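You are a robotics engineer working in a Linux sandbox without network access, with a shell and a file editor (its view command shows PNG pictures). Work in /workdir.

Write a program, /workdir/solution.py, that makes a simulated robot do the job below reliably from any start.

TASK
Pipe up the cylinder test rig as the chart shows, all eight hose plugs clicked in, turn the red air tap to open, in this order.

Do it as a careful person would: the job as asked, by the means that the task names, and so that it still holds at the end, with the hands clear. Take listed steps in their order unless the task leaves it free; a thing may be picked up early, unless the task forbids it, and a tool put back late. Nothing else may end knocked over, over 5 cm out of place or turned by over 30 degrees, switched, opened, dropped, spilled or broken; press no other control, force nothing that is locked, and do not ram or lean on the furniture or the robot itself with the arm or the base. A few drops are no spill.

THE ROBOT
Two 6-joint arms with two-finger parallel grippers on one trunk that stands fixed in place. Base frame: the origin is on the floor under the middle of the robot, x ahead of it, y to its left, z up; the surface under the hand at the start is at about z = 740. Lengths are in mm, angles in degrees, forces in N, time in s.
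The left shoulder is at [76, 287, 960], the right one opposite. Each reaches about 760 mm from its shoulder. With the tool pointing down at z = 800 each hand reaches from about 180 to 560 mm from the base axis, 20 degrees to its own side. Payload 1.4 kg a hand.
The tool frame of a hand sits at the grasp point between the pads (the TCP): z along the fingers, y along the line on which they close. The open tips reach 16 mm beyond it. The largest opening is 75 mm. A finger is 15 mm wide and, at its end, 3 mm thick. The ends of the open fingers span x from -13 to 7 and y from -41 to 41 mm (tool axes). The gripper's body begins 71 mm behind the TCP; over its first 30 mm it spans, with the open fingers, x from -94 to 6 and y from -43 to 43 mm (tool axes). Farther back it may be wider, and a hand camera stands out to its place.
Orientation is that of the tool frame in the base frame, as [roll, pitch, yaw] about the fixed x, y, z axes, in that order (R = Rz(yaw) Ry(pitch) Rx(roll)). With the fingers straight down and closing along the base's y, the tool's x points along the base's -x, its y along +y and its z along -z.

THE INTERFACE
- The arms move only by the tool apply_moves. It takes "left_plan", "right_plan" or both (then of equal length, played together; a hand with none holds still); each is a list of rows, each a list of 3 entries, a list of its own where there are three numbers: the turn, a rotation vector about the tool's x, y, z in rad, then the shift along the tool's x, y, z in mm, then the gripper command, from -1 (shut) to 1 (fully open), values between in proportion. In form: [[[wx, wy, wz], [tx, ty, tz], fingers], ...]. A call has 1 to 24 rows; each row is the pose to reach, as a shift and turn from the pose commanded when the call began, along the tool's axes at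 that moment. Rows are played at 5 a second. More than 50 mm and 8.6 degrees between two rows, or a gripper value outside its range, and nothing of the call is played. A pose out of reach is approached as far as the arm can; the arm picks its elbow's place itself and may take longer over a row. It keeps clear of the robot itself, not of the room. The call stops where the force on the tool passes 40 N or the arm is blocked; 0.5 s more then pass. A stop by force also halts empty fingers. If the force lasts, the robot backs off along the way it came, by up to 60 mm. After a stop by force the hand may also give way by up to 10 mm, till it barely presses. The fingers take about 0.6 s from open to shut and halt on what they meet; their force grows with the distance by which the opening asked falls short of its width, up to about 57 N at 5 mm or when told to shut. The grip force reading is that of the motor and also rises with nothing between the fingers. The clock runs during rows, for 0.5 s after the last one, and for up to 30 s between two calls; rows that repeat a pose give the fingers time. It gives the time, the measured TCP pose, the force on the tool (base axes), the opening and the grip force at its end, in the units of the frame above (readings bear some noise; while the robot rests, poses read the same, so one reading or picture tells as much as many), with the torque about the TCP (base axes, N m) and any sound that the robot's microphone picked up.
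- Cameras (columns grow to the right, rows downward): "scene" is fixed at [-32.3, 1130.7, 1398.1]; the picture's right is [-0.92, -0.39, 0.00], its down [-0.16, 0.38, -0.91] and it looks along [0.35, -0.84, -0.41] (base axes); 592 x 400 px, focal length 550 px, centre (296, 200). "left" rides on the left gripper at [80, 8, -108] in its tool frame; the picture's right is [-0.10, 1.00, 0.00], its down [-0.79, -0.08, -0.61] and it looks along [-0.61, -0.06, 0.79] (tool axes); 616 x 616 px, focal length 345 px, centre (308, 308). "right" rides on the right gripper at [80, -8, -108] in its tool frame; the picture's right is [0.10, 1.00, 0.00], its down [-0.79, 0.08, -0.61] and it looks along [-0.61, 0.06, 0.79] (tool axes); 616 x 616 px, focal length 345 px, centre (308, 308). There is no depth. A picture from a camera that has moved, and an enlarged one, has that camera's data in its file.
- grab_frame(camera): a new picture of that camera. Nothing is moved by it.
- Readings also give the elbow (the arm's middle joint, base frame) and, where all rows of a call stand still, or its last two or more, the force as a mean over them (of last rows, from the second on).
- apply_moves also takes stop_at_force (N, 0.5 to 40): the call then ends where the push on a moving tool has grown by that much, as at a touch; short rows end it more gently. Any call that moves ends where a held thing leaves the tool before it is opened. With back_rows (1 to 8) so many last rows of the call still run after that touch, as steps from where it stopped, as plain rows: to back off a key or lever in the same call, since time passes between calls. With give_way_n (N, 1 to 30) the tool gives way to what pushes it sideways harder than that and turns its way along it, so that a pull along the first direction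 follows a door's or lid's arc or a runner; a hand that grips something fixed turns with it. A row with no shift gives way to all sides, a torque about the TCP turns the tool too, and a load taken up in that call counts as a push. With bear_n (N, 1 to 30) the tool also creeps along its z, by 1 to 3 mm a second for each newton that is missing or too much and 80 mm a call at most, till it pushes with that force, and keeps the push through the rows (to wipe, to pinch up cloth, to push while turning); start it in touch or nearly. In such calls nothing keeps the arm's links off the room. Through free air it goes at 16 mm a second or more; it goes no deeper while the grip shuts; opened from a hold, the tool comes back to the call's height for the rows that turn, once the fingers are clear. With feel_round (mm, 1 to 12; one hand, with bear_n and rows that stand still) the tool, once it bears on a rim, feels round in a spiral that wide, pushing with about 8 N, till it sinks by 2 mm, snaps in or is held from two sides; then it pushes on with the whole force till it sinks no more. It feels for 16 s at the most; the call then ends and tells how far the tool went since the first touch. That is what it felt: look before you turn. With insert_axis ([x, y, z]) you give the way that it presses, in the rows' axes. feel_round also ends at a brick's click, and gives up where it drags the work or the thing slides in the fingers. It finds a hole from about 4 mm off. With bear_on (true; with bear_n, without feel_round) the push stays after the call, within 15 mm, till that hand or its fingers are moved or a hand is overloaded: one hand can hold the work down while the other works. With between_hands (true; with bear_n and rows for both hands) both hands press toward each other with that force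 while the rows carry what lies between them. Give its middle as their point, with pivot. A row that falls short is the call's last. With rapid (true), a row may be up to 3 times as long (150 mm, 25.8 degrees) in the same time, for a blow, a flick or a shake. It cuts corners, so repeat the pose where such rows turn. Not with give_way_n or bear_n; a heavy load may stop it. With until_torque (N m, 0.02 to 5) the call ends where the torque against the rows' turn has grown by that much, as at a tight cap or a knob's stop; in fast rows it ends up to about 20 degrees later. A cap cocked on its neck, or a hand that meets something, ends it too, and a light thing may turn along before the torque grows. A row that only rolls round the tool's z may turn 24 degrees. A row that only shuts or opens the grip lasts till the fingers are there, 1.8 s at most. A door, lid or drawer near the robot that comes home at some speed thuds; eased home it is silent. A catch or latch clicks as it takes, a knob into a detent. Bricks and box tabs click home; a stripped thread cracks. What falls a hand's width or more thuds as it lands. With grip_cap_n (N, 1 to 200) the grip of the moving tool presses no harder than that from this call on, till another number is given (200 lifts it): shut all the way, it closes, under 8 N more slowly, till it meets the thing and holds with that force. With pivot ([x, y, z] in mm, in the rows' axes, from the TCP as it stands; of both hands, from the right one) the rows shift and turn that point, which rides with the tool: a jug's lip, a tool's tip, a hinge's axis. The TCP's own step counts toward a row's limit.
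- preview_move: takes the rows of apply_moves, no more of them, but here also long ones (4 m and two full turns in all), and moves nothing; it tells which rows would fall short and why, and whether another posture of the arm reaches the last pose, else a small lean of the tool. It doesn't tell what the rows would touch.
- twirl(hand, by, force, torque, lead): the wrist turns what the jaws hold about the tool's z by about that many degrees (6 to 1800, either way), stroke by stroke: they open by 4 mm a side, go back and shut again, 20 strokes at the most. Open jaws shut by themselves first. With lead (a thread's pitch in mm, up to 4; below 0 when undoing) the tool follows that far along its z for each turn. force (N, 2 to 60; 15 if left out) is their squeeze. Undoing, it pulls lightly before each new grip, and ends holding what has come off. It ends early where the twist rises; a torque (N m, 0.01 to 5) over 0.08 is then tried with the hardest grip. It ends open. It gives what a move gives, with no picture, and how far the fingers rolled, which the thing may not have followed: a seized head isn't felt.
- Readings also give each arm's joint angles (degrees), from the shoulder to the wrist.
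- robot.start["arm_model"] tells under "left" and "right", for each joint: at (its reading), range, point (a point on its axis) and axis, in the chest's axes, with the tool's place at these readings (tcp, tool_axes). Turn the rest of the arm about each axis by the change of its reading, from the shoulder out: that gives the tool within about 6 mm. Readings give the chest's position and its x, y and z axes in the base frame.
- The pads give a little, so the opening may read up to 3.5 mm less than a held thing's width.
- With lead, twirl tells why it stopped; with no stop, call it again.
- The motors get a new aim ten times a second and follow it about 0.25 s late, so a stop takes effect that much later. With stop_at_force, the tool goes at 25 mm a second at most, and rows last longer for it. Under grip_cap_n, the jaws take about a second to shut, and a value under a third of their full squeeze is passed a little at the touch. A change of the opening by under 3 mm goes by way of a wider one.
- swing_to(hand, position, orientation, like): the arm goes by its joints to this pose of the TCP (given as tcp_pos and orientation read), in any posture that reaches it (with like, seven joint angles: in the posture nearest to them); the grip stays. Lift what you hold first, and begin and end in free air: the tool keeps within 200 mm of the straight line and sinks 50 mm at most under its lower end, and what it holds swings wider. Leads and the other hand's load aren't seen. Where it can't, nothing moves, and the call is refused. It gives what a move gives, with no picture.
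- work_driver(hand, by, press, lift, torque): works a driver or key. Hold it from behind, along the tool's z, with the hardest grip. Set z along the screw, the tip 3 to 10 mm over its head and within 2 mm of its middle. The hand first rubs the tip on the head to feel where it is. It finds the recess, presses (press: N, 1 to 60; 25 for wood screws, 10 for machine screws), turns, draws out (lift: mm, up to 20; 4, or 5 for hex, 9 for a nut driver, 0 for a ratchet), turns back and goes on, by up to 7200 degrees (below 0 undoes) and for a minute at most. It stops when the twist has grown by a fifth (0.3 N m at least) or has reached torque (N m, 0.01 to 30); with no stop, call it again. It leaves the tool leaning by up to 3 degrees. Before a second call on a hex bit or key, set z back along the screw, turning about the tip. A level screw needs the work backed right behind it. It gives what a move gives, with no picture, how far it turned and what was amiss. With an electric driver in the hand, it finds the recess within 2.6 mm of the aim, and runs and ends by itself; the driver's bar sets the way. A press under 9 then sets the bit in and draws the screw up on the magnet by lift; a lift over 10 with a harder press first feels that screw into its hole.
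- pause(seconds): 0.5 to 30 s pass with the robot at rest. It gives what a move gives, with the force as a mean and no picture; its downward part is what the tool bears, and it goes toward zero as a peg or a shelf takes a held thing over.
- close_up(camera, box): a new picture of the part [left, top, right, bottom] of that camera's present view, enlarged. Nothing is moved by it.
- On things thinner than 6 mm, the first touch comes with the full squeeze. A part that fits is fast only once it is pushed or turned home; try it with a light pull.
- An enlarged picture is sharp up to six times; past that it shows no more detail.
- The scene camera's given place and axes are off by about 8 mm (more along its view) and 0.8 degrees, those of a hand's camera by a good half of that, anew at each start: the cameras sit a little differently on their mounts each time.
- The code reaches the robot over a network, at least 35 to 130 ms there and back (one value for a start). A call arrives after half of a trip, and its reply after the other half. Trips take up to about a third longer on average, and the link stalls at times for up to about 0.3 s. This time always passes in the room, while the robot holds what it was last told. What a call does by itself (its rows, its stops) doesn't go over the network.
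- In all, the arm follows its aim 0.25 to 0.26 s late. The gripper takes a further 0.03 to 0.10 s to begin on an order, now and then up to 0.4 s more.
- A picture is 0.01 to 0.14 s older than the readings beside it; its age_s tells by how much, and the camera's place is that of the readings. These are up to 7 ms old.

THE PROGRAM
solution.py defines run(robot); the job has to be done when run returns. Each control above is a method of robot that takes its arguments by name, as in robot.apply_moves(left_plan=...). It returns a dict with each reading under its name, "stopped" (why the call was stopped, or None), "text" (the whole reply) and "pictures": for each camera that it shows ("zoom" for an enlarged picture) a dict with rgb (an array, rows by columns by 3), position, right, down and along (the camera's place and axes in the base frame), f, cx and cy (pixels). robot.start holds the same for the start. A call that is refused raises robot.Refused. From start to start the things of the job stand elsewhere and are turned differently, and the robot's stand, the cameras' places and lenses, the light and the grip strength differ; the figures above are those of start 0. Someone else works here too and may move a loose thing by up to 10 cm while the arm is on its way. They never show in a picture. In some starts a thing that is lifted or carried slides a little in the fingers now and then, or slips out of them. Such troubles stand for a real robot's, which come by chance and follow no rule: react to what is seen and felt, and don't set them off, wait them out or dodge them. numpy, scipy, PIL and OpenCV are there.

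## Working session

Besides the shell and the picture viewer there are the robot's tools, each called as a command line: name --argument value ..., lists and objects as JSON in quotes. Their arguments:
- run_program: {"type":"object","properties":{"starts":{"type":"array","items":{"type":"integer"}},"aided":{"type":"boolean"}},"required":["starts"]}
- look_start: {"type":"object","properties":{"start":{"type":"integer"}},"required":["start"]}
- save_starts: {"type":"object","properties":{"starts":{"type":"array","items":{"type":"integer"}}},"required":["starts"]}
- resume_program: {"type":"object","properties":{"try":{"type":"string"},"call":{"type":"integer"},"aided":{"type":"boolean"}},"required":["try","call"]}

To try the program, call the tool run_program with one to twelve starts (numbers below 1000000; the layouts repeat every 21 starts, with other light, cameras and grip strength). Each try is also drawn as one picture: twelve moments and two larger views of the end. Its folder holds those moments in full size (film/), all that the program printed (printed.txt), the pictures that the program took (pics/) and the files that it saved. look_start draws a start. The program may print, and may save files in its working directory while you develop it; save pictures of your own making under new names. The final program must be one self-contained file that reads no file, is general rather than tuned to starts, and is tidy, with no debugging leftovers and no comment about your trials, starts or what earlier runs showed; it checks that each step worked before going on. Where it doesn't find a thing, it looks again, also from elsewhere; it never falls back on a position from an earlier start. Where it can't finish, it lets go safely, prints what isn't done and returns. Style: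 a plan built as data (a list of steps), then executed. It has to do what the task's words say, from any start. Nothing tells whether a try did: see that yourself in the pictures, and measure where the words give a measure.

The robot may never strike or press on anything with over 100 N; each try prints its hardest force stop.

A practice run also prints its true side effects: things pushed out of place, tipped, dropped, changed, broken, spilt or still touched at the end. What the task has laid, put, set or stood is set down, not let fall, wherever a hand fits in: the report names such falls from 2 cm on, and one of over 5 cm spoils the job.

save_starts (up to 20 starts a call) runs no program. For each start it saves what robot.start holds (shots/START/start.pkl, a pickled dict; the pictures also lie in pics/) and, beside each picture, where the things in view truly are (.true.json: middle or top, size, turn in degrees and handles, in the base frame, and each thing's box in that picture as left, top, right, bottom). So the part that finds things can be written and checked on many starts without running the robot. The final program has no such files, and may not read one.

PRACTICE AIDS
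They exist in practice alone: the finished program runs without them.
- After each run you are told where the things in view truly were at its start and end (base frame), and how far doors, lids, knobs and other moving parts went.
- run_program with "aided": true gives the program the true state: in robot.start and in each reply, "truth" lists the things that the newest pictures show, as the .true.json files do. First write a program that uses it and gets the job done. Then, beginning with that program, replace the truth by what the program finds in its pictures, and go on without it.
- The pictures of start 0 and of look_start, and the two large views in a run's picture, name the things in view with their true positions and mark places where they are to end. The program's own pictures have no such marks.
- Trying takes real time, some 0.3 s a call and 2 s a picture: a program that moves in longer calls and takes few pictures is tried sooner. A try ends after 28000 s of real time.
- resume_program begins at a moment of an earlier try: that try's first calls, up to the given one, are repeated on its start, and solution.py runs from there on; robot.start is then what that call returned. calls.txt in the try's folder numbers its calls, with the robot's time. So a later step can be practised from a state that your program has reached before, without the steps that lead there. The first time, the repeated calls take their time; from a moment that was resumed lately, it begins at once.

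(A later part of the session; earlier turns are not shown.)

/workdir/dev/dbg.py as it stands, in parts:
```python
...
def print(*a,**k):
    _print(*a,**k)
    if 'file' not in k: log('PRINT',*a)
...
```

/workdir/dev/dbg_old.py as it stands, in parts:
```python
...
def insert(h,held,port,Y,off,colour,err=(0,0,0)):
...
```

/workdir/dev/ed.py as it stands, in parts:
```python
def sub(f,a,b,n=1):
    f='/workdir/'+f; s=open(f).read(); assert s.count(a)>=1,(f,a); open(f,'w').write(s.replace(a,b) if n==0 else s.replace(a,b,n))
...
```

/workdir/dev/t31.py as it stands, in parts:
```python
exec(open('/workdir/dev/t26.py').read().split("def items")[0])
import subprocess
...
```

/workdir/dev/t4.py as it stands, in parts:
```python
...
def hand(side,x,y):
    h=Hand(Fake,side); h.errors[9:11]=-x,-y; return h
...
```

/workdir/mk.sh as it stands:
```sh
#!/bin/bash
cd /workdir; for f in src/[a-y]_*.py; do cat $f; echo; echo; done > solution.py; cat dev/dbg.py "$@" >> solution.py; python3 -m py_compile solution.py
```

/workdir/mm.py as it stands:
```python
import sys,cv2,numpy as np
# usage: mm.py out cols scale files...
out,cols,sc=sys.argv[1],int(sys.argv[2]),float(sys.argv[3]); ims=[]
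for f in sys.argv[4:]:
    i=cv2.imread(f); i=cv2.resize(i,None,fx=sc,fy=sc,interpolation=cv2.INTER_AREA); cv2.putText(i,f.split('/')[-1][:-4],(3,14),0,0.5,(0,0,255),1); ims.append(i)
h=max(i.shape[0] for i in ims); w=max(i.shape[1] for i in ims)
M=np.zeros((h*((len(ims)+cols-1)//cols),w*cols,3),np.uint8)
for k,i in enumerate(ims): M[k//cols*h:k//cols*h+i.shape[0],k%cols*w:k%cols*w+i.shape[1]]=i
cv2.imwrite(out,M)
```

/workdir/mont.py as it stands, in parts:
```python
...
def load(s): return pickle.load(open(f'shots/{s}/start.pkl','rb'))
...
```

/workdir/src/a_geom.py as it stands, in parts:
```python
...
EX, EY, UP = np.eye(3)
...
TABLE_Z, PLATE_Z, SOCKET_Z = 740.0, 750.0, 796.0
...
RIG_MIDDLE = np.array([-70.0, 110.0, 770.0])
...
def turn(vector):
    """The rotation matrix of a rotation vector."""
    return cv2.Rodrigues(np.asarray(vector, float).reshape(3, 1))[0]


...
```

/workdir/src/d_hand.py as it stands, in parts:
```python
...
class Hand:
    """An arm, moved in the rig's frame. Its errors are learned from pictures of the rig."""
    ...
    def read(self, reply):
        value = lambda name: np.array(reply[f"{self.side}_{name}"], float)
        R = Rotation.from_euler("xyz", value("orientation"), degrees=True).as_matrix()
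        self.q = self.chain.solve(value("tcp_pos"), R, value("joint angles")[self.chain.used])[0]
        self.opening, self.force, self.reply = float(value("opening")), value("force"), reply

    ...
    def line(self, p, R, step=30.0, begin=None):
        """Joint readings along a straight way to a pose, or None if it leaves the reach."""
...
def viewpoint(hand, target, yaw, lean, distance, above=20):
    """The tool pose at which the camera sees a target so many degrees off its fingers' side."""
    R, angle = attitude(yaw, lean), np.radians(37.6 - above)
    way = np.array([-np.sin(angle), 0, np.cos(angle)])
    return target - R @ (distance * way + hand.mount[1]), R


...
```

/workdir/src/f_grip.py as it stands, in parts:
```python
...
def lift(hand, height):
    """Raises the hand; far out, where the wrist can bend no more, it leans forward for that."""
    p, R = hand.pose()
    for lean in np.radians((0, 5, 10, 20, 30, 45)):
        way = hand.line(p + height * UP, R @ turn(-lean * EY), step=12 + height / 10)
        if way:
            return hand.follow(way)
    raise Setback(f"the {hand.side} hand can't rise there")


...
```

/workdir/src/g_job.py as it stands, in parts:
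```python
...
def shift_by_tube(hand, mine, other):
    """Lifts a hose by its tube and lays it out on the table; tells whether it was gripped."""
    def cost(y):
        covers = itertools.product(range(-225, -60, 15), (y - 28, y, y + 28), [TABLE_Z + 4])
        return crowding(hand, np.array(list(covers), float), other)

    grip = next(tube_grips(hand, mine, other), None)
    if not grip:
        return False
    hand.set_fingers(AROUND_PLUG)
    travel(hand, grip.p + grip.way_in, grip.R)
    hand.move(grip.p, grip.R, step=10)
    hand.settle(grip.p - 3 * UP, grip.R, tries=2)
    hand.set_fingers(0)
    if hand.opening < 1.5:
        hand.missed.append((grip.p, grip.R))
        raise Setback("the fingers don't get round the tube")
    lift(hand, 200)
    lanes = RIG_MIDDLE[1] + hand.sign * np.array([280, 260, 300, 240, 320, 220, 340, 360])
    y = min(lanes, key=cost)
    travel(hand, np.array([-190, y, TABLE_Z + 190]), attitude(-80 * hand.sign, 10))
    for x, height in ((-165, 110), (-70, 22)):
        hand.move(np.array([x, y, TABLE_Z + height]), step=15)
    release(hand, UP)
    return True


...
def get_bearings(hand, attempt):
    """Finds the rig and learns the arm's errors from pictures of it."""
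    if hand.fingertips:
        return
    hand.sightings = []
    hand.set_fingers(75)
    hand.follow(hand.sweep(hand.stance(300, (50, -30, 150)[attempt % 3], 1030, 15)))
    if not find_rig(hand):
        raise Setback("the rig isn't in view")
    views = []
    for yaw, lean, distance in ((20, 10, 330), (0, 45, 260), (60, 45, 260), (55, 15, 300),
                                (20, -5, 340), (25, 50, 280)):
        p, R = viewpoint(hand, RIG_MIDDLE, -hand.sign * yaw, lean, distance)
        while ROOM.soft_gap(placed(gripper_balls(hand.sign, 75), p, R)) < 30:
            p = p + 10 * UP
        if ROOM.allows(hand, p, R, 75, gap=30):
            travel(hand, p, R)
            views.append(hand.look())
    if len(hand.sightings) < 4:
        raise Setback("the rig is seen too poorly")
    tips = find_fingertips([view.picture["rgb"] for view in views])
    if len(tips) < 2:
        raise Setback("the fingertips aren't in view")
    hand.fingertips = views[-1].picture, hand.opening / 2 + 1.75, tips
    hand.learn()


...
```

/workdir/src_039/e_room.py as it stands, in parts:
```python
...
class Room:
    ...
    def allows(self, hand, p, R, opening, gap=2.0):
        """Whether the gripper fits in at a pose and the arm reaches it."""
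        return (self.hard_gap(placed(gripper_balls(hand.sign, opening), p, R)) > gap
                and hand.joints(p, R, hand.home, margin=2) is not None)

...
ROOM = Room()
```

```bash
cd /workdir && head -20 runs/042_start47/calls.txt | cut -c1-200; ls runs/042_start47/pics | head -12; cat src/b_view.py; cat pic.py
```

```text
1 2.2 s apply_moves
2 5.0 s apply_moves
3 5.0 s grab_frame
4 10.6 s apply_moves
5 11.6 s pause
6 11.7 s grab_frame
7 15.9 s apply_moves
8 16.9 s pause
9 16.9 s grab_frame
10 20.1 s apply_moves
11 21.1 s pause
12 21.2 s grab_frame
13 23.0 s apply_moves
14 25.6 s apply_moves
15 25.7 s grab_frame
16 30.9 s apply_moves
17 31.9 s pause
18 32.0 s grab_frame
19 36.0 s apply_moves
20 37.1 s pause
000_left.json
000_left.png
000_right.json
000_right.png
000_scene.json
000_scene.png
003_left.json
003_left.png
007_left.json
007_left.png
011_left.json
011_left.png
# ---------------------------------------------------------------- pictures

class View:
    """A picture with the place (t) and axes (R: right, down, along) of its camera."""

    def __init__(self, picture, R, t):
        self.picture, self.R, self.t = picture, R, t
        self.rgb, self.f = picture["rgb"], picture["f"]
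        self.centre = np.array([picture["cx"], picture["cy"]]) - 0.5

    def moved(self, by):
        return View(self.picture, turn(by[:3]) @ self.R, self.t + by[3:])

    def depth(self, X):
        return (X - self.t) @ self.R[:, 2]

    def pixels(self, X):
        Y = (X - self.t) @ self.R
        return Y[..., :2] / np.maximum(Y[..., 2:], 1) * self.f + self.centre

    def ray(self, uv):
        flat = (uv - self.centre) / self.f
        return unit(np.concatenate([flat, np.ones_like(flat[..., :1])], -1) @ self.R.T)

    def at_height(self, uv, z):
        ray = self.ray(uv)
        return self.t + ray * (z - self.t[2]) / np.minimum(ray[..., 2:], -1e-3)

    def shows(self, uv, border=3):
        return ((uv > border) & (uv < np.array(self.rgb.shape[1::-1]) - 1 - border)).all(-1)

    def edge_normals(self, X, along, outward):
        """Where bits of edge lie in the picture, and their outward normals there."""
        uv = self.pixels(X)
        normal = unit((self.pixels(X + 0.1 * along) - uv)[:, ::-1] * [-1, 1] + 1e-12)
        side = ((self.pixels(X + 0.1 * outward) - uv) * normal).sum(1)
        return uv, normal * np.where(side < 0, -1, 1)[:, None]


def edge_slopes(view, X, normal):
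    """How many pixels along its normal an edge goes for each mm that its point moves."""
    Y = (X - view.t) @ view.R
    return np.c_[normal, -(normal * Y[:, :2]).sum(1) / Y[:, 2]] * view.f / Y[:, 2:] @ view.R.T


def blur(image, sigma):
    return cv2.GaussianBlur(image.astype(np.float32), (0, 0), sigma)


def sample(image, uv):
    grid = uv.reshape(-1, uv.shape[-2], 2).astype(np.float32)
    values = cv2.remap(image, grid, None, cv2.INTER_LINEAR, borderMode=cv2.BORDER_REPLICATE)
    return values.reshape(uv.shape[:-1] + image.shape[2:])


def find_edges(image, uv, normal, reach, least, step=0.5):
    """How far along each normal a grey picture falls, or a coloured one changes, most."""
    s = np.arange(-reach - 2 * step, reach + 2.1 * step, step)
    profile = sample(image, uv[:, None] + normal[:, None] * s[:, None])
    fall, s = profile[:, :-2] - profile[:, 2:], s[2:-2]
    fall = np.linalg.norm(fall, axis=2) if image.ndim == 3 else fall
    before, here, after = fall[:, :-2], fall[:, 1:-1], fall[:, 2:]
    peak = (here >= before) & (here > after) & (here > least)
    best = np.arange(len(uv)), np.argmax(peak * here * (1 - 0.5 * (s / reach) ** 2), 1)
    curve = np.minimum(before - 2 * here + after, -1e-6)[best]
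    return s[best[1]] + step / 2 * (before - after)[best] / curve, (peak * here)[best]


def robust_step(J, misses, scale, noise, prior, pull):
    """A Gauss-Newton step that ignores stray edges, and the information behind it."""
    step = np.zeros(J.shape[1])
    for _ in range(6):
        weight = 1 / (1 + ((misses - J @ step) / scale) ** 2) / noise ** 2
        information = J.T @ (J * weight[:, None])
        step = np.linalg.solve(information + prior, J.T @ (weight * misses) + prior @ pull)
    return step, information


# ---------------------------------------------------------------- the rig in a picture

# How many pixels away each round of a fit looks for an edge.
NEAR_REACHES = (6, 4, 3, 2, 2)


class Rig:
    """The rig's white labels and dark socket holes, and the blocks that may hide them."""

    def __init__(self):
        self.bits = []
        for name, (x, y) in SOCKETS.items():
            self.hole(socket(name))
            if name.isdigit():
                self.label((-20.5, y, 769.5), UP, 18.4, 20.3)
                self.label((0, y + 18, 784), EX, 18.4, 16.3)
            else:
                self.label((x - 29, y, PLATE_Z), EX, 18.4, 20.3)
        self.label((-53, 0, PLATE_Z), EX, 12.4, 34.4)
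        self.label((-31, 41, PLATE_Z), EX, 12.4, 34.4)
        self.X, self.along, self.outward, self.facing = map(np.array, zip(*self.bits))
        self.blocks = np.array(
            [[-20, 50, 740, 20, 255, 783.5], [-17, -17, 740, 17, 17, 782],
             [-90, 140, 740, -60, 230, 782], [-81, 70, 759, -69, 140, 773],
             [-165, 0, 740, -135, 90, 782], [-156, 90, 759, -144, 160, 773]]
            + [[x - 17, y - 13, 740, x + 17, y + 13, 784] for x, y in SOCKETS.values()]
            + [[x - 9, y - 9, 770, x + 9, y + 9, 794] for x, y in SOCKETS.values()], float)

    def hole(self, middle):
        for angle in np.arange(12) * np.pi / 6:
            out = np.array([np.cos(angle), np.sin(angle), 0])
            self.bits.append((middle + 3.4 * out, np.cross(UP, out), -out, UP))

    def label(self, middle, up, height, width):
        for out, size, along, length in ((up, height, EY, width), (EY, width, up, height)):
            for side in (-1, 1):
                for part in (-0.3, -0.1, 0.1, 0.3):
                    X = middle + side * out * size / 2 + along * length * part
                    self.bits.append((X, along, side * out, np.cross(up, EY)))

    def hides(self, eye, X):
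        way = (eye - X)[:, None] + 1e-6
        a, b = (self.blocks[:, :3] - X[:, None]) / way, (self.blocks[:, 3:] - X[:, None]) / way
        enter, leave = np.minimum(a, b).max(2), np.maximum(a, b).min(2)
        return ((enter < leave) & (leave > 0.004) & (enter < 1)).any(1)

    def edges(self, view):
        uv, normal = view.edge_normals(self.X, self.along, self.outward)
        seen = ((unit(view.t - self.X) * self.facing).sum(1) > 0.2) & view.shows(uv)
        seen &= (view.depth(self.X) > 30) & ~self.hides(view.t, self.X)
        return self.X[seen], uv[seen], normal[seen]

    def guesses(self, view, reach):
        """Camera poses near the view's at which the labels match the picture best."""
        small = cv2.pyrDown(blur(view.rgb[..., 0], 1.2))
        slope = np.dstack([cv2.Sobel(small, -1, 1, 0), cv2.Sobel(small, -1, 0, 1)])
        slope /= np.linalg.norm(slope, axis=2, keepdims=True) + 60
        slope = np.pad(slope, ((reach, reach), (reach, reach), (0, 0)))
        way, found = RIG_MIDDLE - view.t, []
        for roll in np.radians(np.arange(-10, 11, 2.5)):
            for nearer in (-0.06, 0, 0.06):
                trial = view.moved(np.r_[unit(way) * roll, way * nearer])
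                _, uv, normal = self.edges(trial)
                if len(uv) < 50:
                    continue
                pattern = np.zeros(small.shape + (2,), np.float32)
                np.add.at(pattern, tuple(np.round(uv / 2).astype(int).T[::-1]), -normal)
                _, score, _, at = cv2.minMaxLoc(cv2.matchTemplate(slope, pattern, cv2.TM_CCORR))
                rays = trial.ray(uv.mean(0) + [2 * (np.array(at) - reach), [0, 0]])
                found.append((score, trial.moved(np.r_[np.cross(*rays), 0, 0, 0])))
        return [trial for _, trial in sorted(found, key=lambda f: -f[0])]

    def fit(self, view, reaches, turn_doubt, shift_doubt):
        """The view with its camera set right, the edges that agree, and their information."""
        red = blur(view.rgb[..., 0], 0.8)
        prior = np.diag([np.radians(turn_doubt) ** -2] * 3 + [shift_doubt ** -2.0] * 3)
        total = np.zeros(6)
        for reach in reaches:
            X, uv, normal = self.edges(view)
            if len(X) < 10:
                return view, 0, np.zeros((6, 6))
            misses, found = find_edges(red, uv, normal, reach, 5)
            X, normal, misses = X[found > 0], normal[found > 0], misses[found > 0]
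            slope = edge_slopes(view, X, normal)
            J = np.c_[np.cross(slope, X - view.t), -slope]
            step, information = robust_step(J, misses, 0.2 * reach, 0.3 * reach, prior, -total)
            view, total = view.moved(step), total + step
        return view, int((np.abs(misses - J @ step) < 0.7).sum()), information

    def search(self, view, count, shift_doubt):
        """The best fit from so many guesses, for a view whose camera is only roughly known."""
        fits = [self.fit(guess, reaches, 2.5, shift_doubt)
                for guess in self.guesses(view, 35)[:count]
                for reaches in (NEAR_REACHES, (14, 10, 7, 5) + NEAR_REACHES[1:])]
        return max(fits, key=lambda fit: fit[1], default=(view, 0, None))

    def white(self, view):
        """Gains that make the labels white."""
        X, uv, normal = self.edges(view)
        colours = sample(blur(view.rgb, 0.8), (uv - 2.5 * normal)[None])[0]
        colours = colours[(colours.min(1) > 110) & (colours.max(1) < 250)]
        if len(colours) < 10:
            return np.ones(3)
        return np.median(colours.mean(1, keepdims=True) / colours, 0)


RIG = Rig()


import sys,glob,json,re
# usage: pic.py run call... -> picture files of those call numbers (nearest earlier look; 'fN' nearest earlier full frame)
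d=sorted(glob.glob('/workdir/runs/'+sys.argv[1]+'*'))[-1]
calls=[l.split() for l in open(d+'/calls.txt') if l[0].isdigit()]
looks=[int(c[0]) for c in calls if c[3] in('grab_frame','close_up')]
full=[int(c[0]) for c in calls if c[3]=='grab_frame']
files=[f for f in sorted(glob.glob(d+'/pics/*.png'),key=lambda f:int(f.split('/')[-1].split('_')[0])) if not f.split('/')[-1].startswith('000')]
m=dict(zip(looks[::-1],files[::-1]))
print(*[m[max(n for n in (full if a[0]=='f' else looks) if n<=int(a.lstrip('f')))] for a in sys.argv[2:]])
```

```bash
cd /workdir && python3 mm.py view/a.png 4 0.7 $(ls runs/042_start47/pics/0[0-3]*_left.png | sed -n 2,9p) && ls runs/042_start47/pics | head -30 | grep png
```

```text
000_left.png
000_right.png
000_scene.png
003_left.png
007_left.png
011_left.png
015_left.png
018_left.png
022_left.png
026_left.png
030_left.png
034_left.png
038_left.png
060_left.png
064_left.png
```

View /workdir/view/a.png

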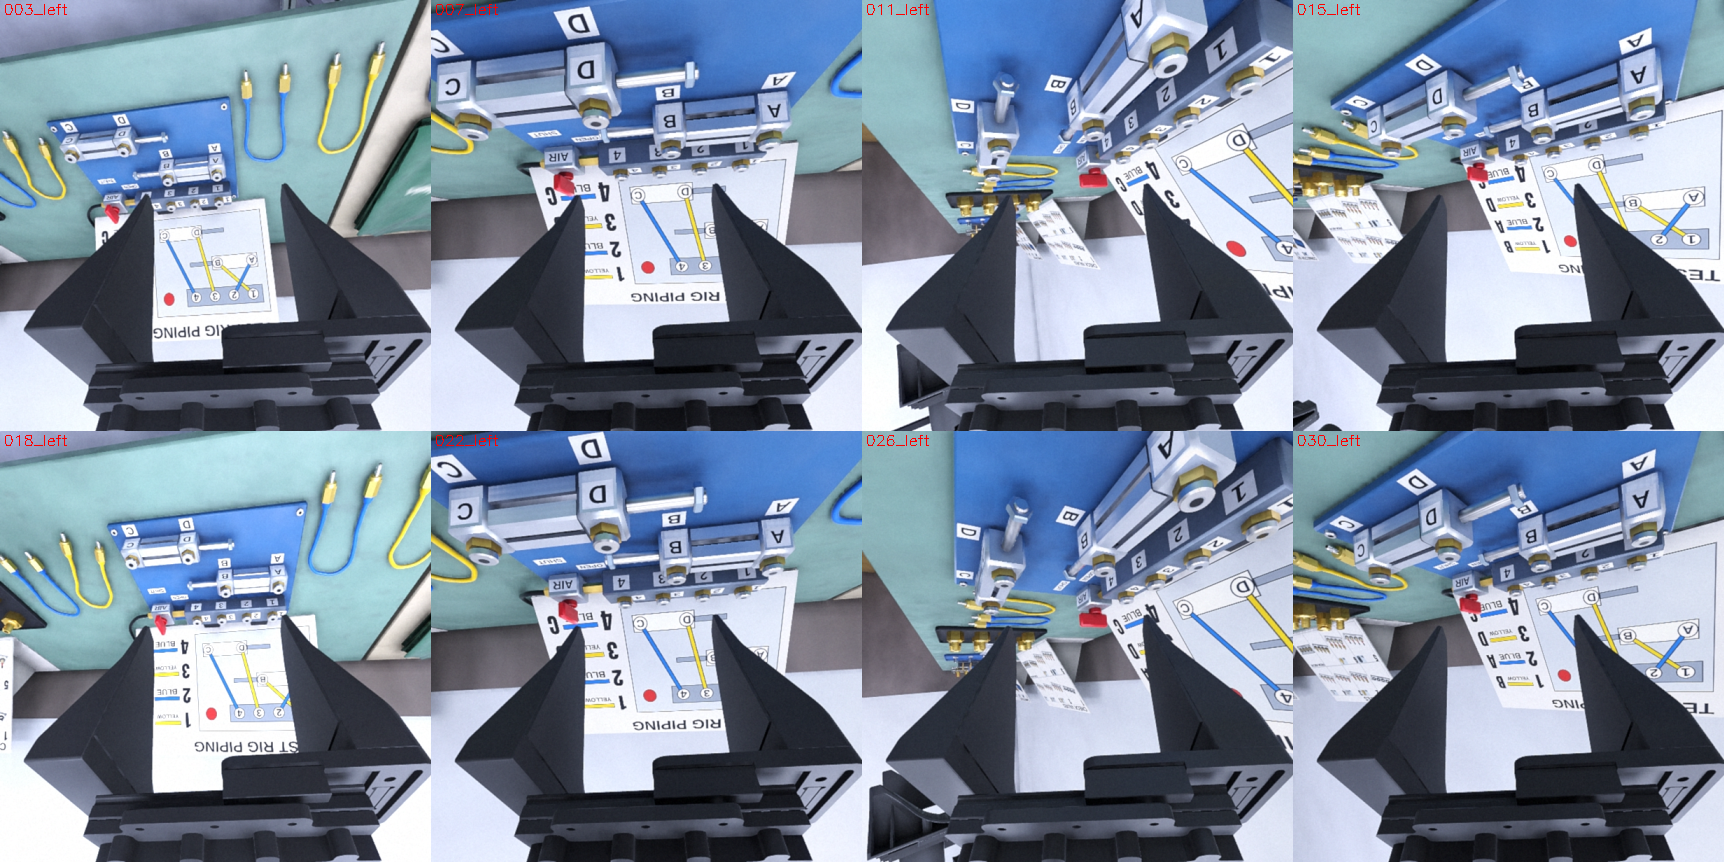

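```bash
cd /workdir && cat dev/ed.py; cat > /tmp/e1.py <<'EOF'
import sys; sys.path.insert(0,'/workdir/dev')
from ed import *
sub('src/f_grip.py',"way = hand.line(p + height * UP, R @ turn(-lean * EY), step=12 + height / 10)","way = hand.line(p + height * UP, turn(-lean * EY) @ R, step=12 + height / 10)")
sub('src/g_job.py',"(y - 28, y, y + 28), [TABLE_Z + 4])","y + np.arange(-50, 51, 25), [TABLE_Z + 4])")
sub('src/g_job.py',"np.array([280, 260, 300, 240, 320, 220, 340, 360])","np.array([280, 260, 300, 240, 320])")
sub('src/g_job.py',"""(20, -5, 340), (25, 50, 280)):""","""(20, -5, 340), (25, 50, 280), (40, 30, 320), (5, 30, 320)):""")
sub('src/g_job.py',"        if ROOM.allows(hand, p, R, 75, gap=30):\n","        if len(hand.sightings) < 7 and ROOM.allows(hand, p, R, 75, gap=30):\n")
EOF
python3 /tmp/e1.py; grep -n "covers = itertools" src/g_job.py; ls dev | head -50; cat > /tmp/t1.py <<'EOF'
import pickle,sys,numpy as np,glob
src=''.join(open(f).read()+'\n' for f in sorted(glob.glob('/workdir/src/[a-y]_*.py')))
exec(src)
class R_: pass
S=pickle.load(open('/workdir/shots/0/start.pkl','rb'))
for run in ['042_start47','042_start42']+[r.split('/')[-1] for r in glob.glob('/workdir/runs/038*')]:
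    try: SN=pickle.load(open(f'/workdir/runs/{run}/snap.pkl','rb'))
    except Exception as e: continue
    st,seated,hoses,off,start=SN[max(SN)]
    r=R_(); r.start={**S,**start}
    for s in st:
        h=Hand(r,s); h.__dict__.update(st[s]); 
        if not h.sightings: continue
        out=[]
        for yaw,lean,distance in ((20, 10, 330), (0, 45, 260), (60, 45, 260), (55, 15, 300),(20, -5, 340), (25, 50, 280), (40, 30, 320), (5, 30, 320)):
            p,R=viewpoint(h,RIG_MIDDLE,-h.sign*yaw,lean,distance)
            out.append(int(ROOM.allows(h,p,R,75,gap=30)))
        print(run,s,off,out)
EOF
python3 /tmp/t1.py
```

```text
def sub(f,a,b,n=1):
    f='/workdir/'+f; s=open(f).read(); assert s.count(a)>=1,(f,a); open(f,'w').write(s.replace(a,b) if n==0 else s.replace(a,b,n))
def between(f,a,b,new):
    f='/workdir/'+f; s=open(f).read(); i=s.index(a); j=s.index(b,i) if b else len(s); open(f,'w').write(s[:i]+new+s[j:])
205:        covers = itertools.product(range(-225, -60, 15), y + np.arange(-50, 51, 25), [TABLE_Z + 4])
ba0.py
ba1.pkl
ba1.py
base.py
body.pkl
c_plug_old.py
dbg.py
dbg_old.py
e1.py
e10.py
e11.py
e12.py
e13.py
e14.py
e15.py
e16.py
e17.py
e2.py
e3.py
e4.py
e5.py
e6.py
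e7.py
e8.py
e9.py
e_j4.py
ed.py
err.py
kin.py
lag.py
load.py
none.py
prep.py
set1.pkl
standing.pkl
t1.py
t10.py
t11.py
t12.py
t13.py
t14.py
t15.py
t16.py
t17.py
t18.py
t19.py
t2.py
t20.py
t21.py
t22.py
042_start47 left [ 569. -205.    0.] [0, 1, 1, 0, 0, 1, 1, 1]
042_start47 right [ 569. -205.    0.] [1, 1, 1, 1, 0, 1, 1, 1]
042_start42 left [519. -55.   0.] [1, 1, 1, 1, 0, 1, 1, 1]
042_start42 right [519. -55.   0.] [0, 1, 1, 1, 0, 1, 1, 1]
038_start44 left [ 469. -155.    0.] [1, 1, 1, 1, 0, 0, 1, 1]
038_start44 right [ 469. -155.    0.] [1, 1, 1, 1, 0, 0, 1, 1]
038_start42 left [519. -55.   0.] [1, 1, 1, 1, 0, 1, 1, 1]
038_start42 right [519. -55.   0.] [0, 1, 1, 1, 0, 1, 1, 1]
038_start48 left [569. -55.   0.] [1, 1, 1, 1, 0, 1, 1, 1]
038_start48 right [569. -55.   0.] [0, 1, 1, 0, 0, 1, 1, 1]
038_start55 left [ 519. -155.    0.] [0, 1, 1, 1, 0, 1, 1, 1]
038_start55 right [ 519. -155.    0.] [1, 1, 1, 1, 0, 1, 1, 1]
038_start53 left [ 519. -155.    0.] [0, 1, 1, 1, 0, 1, 1, 1]
038_start53 right [ 519. -155.    0.] [1, 1, 1, 1, 0, 1, 1, 1]
038_start49 left [ 469. -155.    0.] [1, 1, 1, 1, 0, 0, 1, 1]
038_start43 left [519. -55.   0.] [1, 1, 1, 1, 0, 1, 1, 1]
038_start43 right [519. -55.   0.] [0, 1, 1, 1, 0, 1, 1, 1]
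038_start47 left [ 569. -205.    0.] [0, 1, 1, 0, 0, 1, 1, 1]
038_start47 right [ 569. -205.    0.] [1, 1, 1, 1, 0, 1, 1, 1]
```

```bash
cd /workdir && ./mk.sh dev/none.py && python3 -c "import ast;ast.parse(open('solution.py').read())" && cp -r src src_043
```

```text
(no output)
```

run_program --starts '[70,69,80,72,77]' --aided true

```text
start 70: the program ran to its end; ended at 655 s after 473 calls; force stops 0; side effects: none; picture: runs/043_start70/film.png
truly, at the start (base frame, mm): yellow air hose middle [461.0, 260.0, 745.0]; yellow hose plug middle [370.0, 290.0, 748.0], turned 89.0 degrees; yellow hose plug middle [369.0, 234.0, 748.0], turned 89.0 degrees; blue air hose middle [346.0, 225.0, 744.0]; blue hose plug middle [251.0, 225.0, 748.0], turned 106.0 degrees; blue hose plug middle [265.0, 174.0, 748.0], turned 106.0 degrees; yellow air hose middle [389.0, -242.0, 744.0]; yellow hose plug middle [298.0, -215.0, 748.0], turned 90.0 degrees; yellow hose plug middle [298.0, -269.0, 748.0], turned 90.0 degrees; blue air hose middle [423.0, -395.0, 744.0]; blue hose plug middle [328.0, -384.0, 748.0], turned 100.0 degrees; blue hose plug middle [338.0, -437.0, 748.0], turned 100.0 degrees; red air tap middle [466.0, -155.0, 796.0], turned to 0.0 degrees (shut 0.0, open -90.0); blue t-shirt middle [218.0, 553.0, 766.0], its own corners (two of the hem, then the upper outer ends) [[329.0, 500.0, 742.0], [208.0, 477.0, 742.0], [311.0, 623.0, 751.0], [305.0, 425.0, 741.0]], the middle of its top edge [117.0, 519.0, 743.0], 17% lying open; piping chart middle [640.0, -43.0, 873.0], turned -91.0 degrees; folded green t-shirt middle [528.0, 541.0, 769.0], turned -89.0 degrees
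truly, at the end (base frame, mm): yellow air hose middle [439.0, 25.0, 895.0]; yellow hose plug middle [469.0, 70.0, 806.0], turned 41.0 degrees; yellow hose plug middle [394.0, -15.0, 806.0], turned 127.0 degrees; blue air hose middle [439.0, 48.0, 894.0]; blue hose plug middle [394.0, 75.0, 806.0], turned 26.0 degrees; blue hose plug middle [469.0, 20.0, 806.0], turned 94.0 degrees; yellow air hose middle [394.0, -42.0, 892.0]; yellow hose plug middle [319.0, -65.0, 806.0], turned 148.0 degrees; yellow hose plug middle [469.0, -30.0, 806.0], turned 160.0 degrees; blue air hose middle [394.0, -111.0, 890.0]; blue hose plug middle [319.0, -155.0, 806.0], turned 160.0 degrees; blue hose plug middle [469.0, -80.0, 806.0], turned 177.0 degrees; red air tap middle [469.0, -152.0, 796.0], turned to -90.0 degrees (shut 0.0, open -90.0); valve bonnet middle [281.0, -522.0, 767.0], turned 90.0 degrees; valve bonnet middle [344.0, -520.0, 767.0], turned 85.0 degrees; valve bonnet middle [404.0, -522.0, 767.0], turned 91.0 degrees
truly, parts that move: red air tap turns from 0 (shut) to -90 (open) degrees: 0 at the start, -90 to 0 on the way, -90 at the end
The rig is piped up and the tap is open.

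start 69: the program ran to its end; ended at 690 s after 482 calls; force stops 0; side effects: none; picture: runs/043_start69/film.png
truly, at the start (base frame, mm): yellow air hose middle [441.0, 338.0, 744.0]; yellow hose plug middle [362.0, 392.0, 748.0], turned 73.0 degrees; yellow hose plug middle [345.0, 341.0, 748.0], turned 71.0 degrees; blue air hose middle [530.0, 331.0, 746.0]; blue hose plug middle [435.0, 327.0, 749.0], turned 108.0 degrees; blue hose plug middle [453.0, 275.0, 748.0], turned 110.0 degrees; yellow air hose middle [434.0, -129.0, 744.0]; yellow hose plug middle [337.0, -133.0, 748.0], turned 110.0 degrees; yellow hose plug middle [356.0, -183.0, 748.0], turned 110.0 degrees; blue air hose middle [565.0, -208.0, 744.0]; blue hose plug middle [471.0, -216.0, 748.0], turned 111.0 degrees; blue hose plug middle [490.0, -267.0, 748.0], turned 111.0 degrees; red air tap middle [566.0, -55.0, 796.0], turned to 0.0 degrees (shut 0.0, open -90.0); valve bonnet middle [381.0, -422.0, 767.0], turned 90.0 degrees; valve bonnet middle [444.0, -419.0, 767.0], turned 85.0 degrees
truly, at the end (base frame, mm): yellow air hose middle [539.0, 123.0, 895.0]; yellow hose plug middle [569.0, 170.0, 806.0], turned 27.0 degrees; yellow hose plug middle [494.0, 85.0, 806.0], turned 131.0 degrees; blue air hose middle [539.0, 149.0, 895.0]; blue hose plug middle [494.0, 175.0, 806.0], turned 27.0 degrees; blue hose plug middle [569.0, 120.0, 806.0], turned 110.0 degrees; yellow air hose middle [496.0, 56.0, 892.0]; yellow hose plug middle [419.0, 35.0, 806.0], turned 150.0 degrees; yellow hose plug middle [569.0, 70.0, 806.0], turned 159.0 degrees; blue air hose middle [493.0, -10.0, 890.0]; blue hose plug middle [419.0, -55.0, 806.0], turned 161.0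 degrees; blue hose plug middle [569.0, 20.0, 806.0], turned -163.0 degrees; red air tap middle [569.0, -52.0, 796.0], turned to -90.0 degrees (shut 0.0, open -90.0); valve bonnet middle [381.0, -422.0, 767.0], turned 90.0 degrees; valve body middle [380.0, -487.0, 764.0], turned -83.0 degrees; valve bonnet middle [444.0, -419.0, 767.0], turned 85.0 degrees
truly, parts that move: red air tap turns from 0 (shut) to -90 (open) degrees: 0 at the start, -90 to 0 on the way, -90 at the end
The rig is piped up and the tap is open.

start 80: the program ran to its end; ended at 697 s after 508 calls; force stops 0; side effects: none; picture: runs/043_start80/film.png
truly, at the start (base frame, mm): yellow air hose middle [505.0, 412.0, 744.0]; yellow hose plug middle [418.0, 450.0, 748.0], turned 84.0 degrees; yellow hose plug middle [410.0, 396.0, 748.0], turned 83.0 degrees; blue air hose middle [582.0, 397.0, 747.0]; blue hose plug middle [490.0, 414.0, 749.0], turned 95.0 degrees; blue hose plug middle [493.0, 369.0, 748.0], turned 91.0 degrees; yellow air hose middle [410.0, -107.0, 750.0]; yellow hose plug middle [355.0, -40.0, 749.0], turned -152.0 degrees; yellow hose plug middle [337.0, -55.0, 748.0], turned -114.0 degrees; blue air hose middle [422.0, -140.0, 747.0]; blue hose plug middle [338.0, -200.0, 748.0], turned 143.0 degrees; blue hose plug middle [433.0, -245.0, 748.0], turned 169.0 degrees; red air tap middle [566.0, -5.0, 796.0], turned to 0.0 degrees (shut 0.0, open -90.0); valve bonnet middle [381.0, -372.0, 767.0], turned 90.0 degrees; valve bonnet middle [444.0, -370.0, 767.0], turned 85.0 degrees; valve bonnet middle [504.0, -372.0, 767.0], turned 91.0 degrees
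truly, at the end (base frame, mm): yellow air hose middle [539.0, 174.0, 895.0]; yellow hose plug middle [569.0, 220.0, 806.0], turned 25.0 degrees; yellow hose plug middle [494.0, 135.0, 806.0], turned 128.0 degrees; blue air hose middle [538.0, 197.0, 894.0]; blue hose plug middle [494.0, 225.0, 806.0], turned 26.0 degrees; blue hose plug middle [569.0, 170.0, 806.0], turned 84.0 degrees; yellow air hose middle [493.0, 102.0, 892.0]; yellow hose plug middle [569.0, 120.0, 806.0], turned -25.0 degrees; yellow hose plug middle [419.0, 85.0, 806.0], turned -34.0 degrees; blue air hose middle [493.0, 40.0, 890.0]; blue hose plug middle [419.0, -5.0, 806.0], turned 161.0 degrees; blue hose plug middle [569.0, 70.0, 806.0], turned -159.0 degrees; red air tap middle [569.0, -2.0, 796.0], turned to -90.0 degrees (shut 0.0, open -90.0); valve bonnet middle [381.0, -372.0, 767.0], turned 90.0 degrees; valve body middle [380.0, -437.0, 764.0], turned -83.0 degrees; valve bonnet middle [444.0, -370.0, 767.0], turned 85.0 degrees
truly, parts that move: red air tap turns from 0 (shut) to -90 (open) degrees: 0 at the start, -90 to 0 on the way, -90 at the end
The rig is piped up and the tap is open.

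start 72: the program ran to its end; ended at 616 s after 455 calls; force stops 0; side effects: none; picture: runs/043_start72/film.png
truly, at the start (base frame, mm): yellow air hose middle [478.0, 391.0, 744.0]; yellow hose plug middle [385.0, 411.0, 748.0], turned 94.0 degrees; yellow hose plug middle [389.0, 357.0, 748.0], turned 94.0 degrees; blue air hose middle [344.0, 246.0, 744.0]; blue hose plug middle [265.0, 292.0, 748.0], turned 70.0 degrees; blue hose plug middle [247.0, 242.0, 748.0], turned 70.0 degrees; yellow air hose middle [349.0, -121.0, 744.0]; yellow hose plug middle [250.0, -119.0, 748.0], turned 116.0 degrees; yellow hose plug middle [273.0, -167.0, 748.0], turned 116.0 degrees; blue air hose middle [379.0, -280.0, 744.0]; blue hose plug middle [293.0, -239.0, 748.0], turned 81.0 degrees; blue hose plug middle [284.0, -292.0, 748.0], turned 81.0 degrees; red air tap middle [466.0, -55.0, 796.0], turned to 0.0 degrees (shut 0.0, open -90.0); valve bonnet middle [281.0, -422.0, 767.0], turned 90.0 degrees; valve bonnet middle [344.0, -420.0, 767.0], turned 85.0 degrees; valve bonnet middle [404.0, -422.0, 767.0], turned 91.0 degrees
truly, at the end (base frame, mm): yellow air hose middle [431.0, 136.0, 895.0]; yellow hose plug middle [469.0, 170.0, 806.0], turned 28.0 degrees; yellow hose plug middle [394.0, 85.0, 806.0], turned 132.0 degrees; blue air hose middle [450.0, 149.0, 887.0]; blue hose plug middle [394.0, 175.0, 806.0], turned 25.0 degrees; blue hose plug middle [469.0, 120.0, 806.0], turned 93.0 degrees; yellow air hose middle [402.0, 47.0, 890.0]; yellow hose plug middle [319.0, 35.0, 806.0], turned 149.0 degrees; blue air hose middle [394.0, -11.0, 890.0]; blue hose plug middle [319.0, -55.0, 806.0], turned 160.0 degrees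; blue hose plug middle [469.0, 20.0, 806.0], turned -180.0 degrees; red air tap middle [469.0, -52.0, 796.0], turned to -90.0 degrees (shut 0.0, open -90.0); valve bonnet middle [281.0, -422.0, 767.0], turned 90.0 degrees; valve bonnet middle [344.0, -420.0, 767.0], turned 85.0 degrees; valve body middle [280.0, -487.0, 764.0], turned -83.0 degrees; valve bonnet middle [404.0, -422.0, 767.0], turned 91.0 degrees
truly, parts that move: red air tap turns from 0 (shut) to -90 (open) degrees: 0 at the start, -90 to 0 on the way, -90 at the end
The rig is piped up and the tap is open.

start 77: the program ran to its end; ended at 668 s after 455 calls; force stops 0; side effects: none; picture: runs/043_start77/film.png
truly, at the start (base frame, mm): yellow air hose middle [392.0, 363.0, 744.0]; yellow hose plug middle [300.0, 388.0, 748.0], turned 91.0 degrees; yellow hose plug middle [301.0, 334.0, 748.0], turned 91.0 degrees; blue air hose middle [531.0, 269.0, 744.0]; blue hose plug middle [445.0, 311.0, 748.0], turned 80.0 degrees; blue hose plug middle [436.0, 258.0, 748.0], turned 80.0 degrees; yellow air hose middle [405.0, -157.0, 744.0]; yellow hose plug middle [311.0, -141.0, 748.0], turned 96.0 degrees; yellow hose plug middle [317.0, -194.0, 748.0], turned 96.0 degrees; blue air hose middle [568.0, -262.0, 744.0]; blue hose plug middle [480.0, -225.0, 748.0], turned 84.0 degrees; blue hose plug middle [474.0, -279.0, 748.0], turned 84.0 degrees; red air tap middle [516.0, -55.0, 796.0], turned to 0.0 degrees (shut 0.0, open -90.0); valve bonnet middle [331.0, -422.0, 767.0], turned 90.0 degrees; valve bonnet middle [394.0, -419.0, 767.0], turned 85.0 degrees
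truly, at the end (base frame, mm): yellow air hose middle [489.0, 124.0, 895.0]; yellow hose plug middle [519.0, 170.0, 806.0], turned 26.0 degrees; yellow hose plug middle [444.0, 85.0, 806.0], turned 132.0 degrees; blue air hose middle [489.0, 148.0, 894.0]; blue hose plug middle [444.0, 175.0, 806.0], turned 26.0 degrees; blue hose plug middle [519.0, 120.0, 806.0], turned 97.0 degrees; yellow air hose middle [445.0, 58.0, 892.0]; yellow hose plug middle [370.0, 35.0, 807.0], turned 148.0 degrees; yellow hose plug middle [519.0, 70.0, 806.0], turned 158.0 degrees; blue air hose middle [443.0, -10.0, 890.0]; blue hose plug middle [369.0, -55.0, 806.0], turned 159.0 degrees; blue hose plug middle [519.0, 20.0, 806.0], turned -162.0 degrees; red air tap middle [519.0, -52.0, 796.0], turned to -90.0 degrees (shut 0.0, open -90.0); valve bonnet middle [331.0, -422.0, 767.0], turned 90.0 degrees; valve bonnet middle [394.0, -419.0, 767.0], turned 85.0 degrees; valve body middle [330.0, -487.0, 764.0], turned -83.0 degrees
truly, parts that move: red air tap turns from 0 (shut) to -90 (open) degrees: 0 at the start, -90 to 0 on the way, -90 at the end
blue hose into 2: the blue plug has slipped out of the fingers
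The rig is piped up and the tap is open.
```

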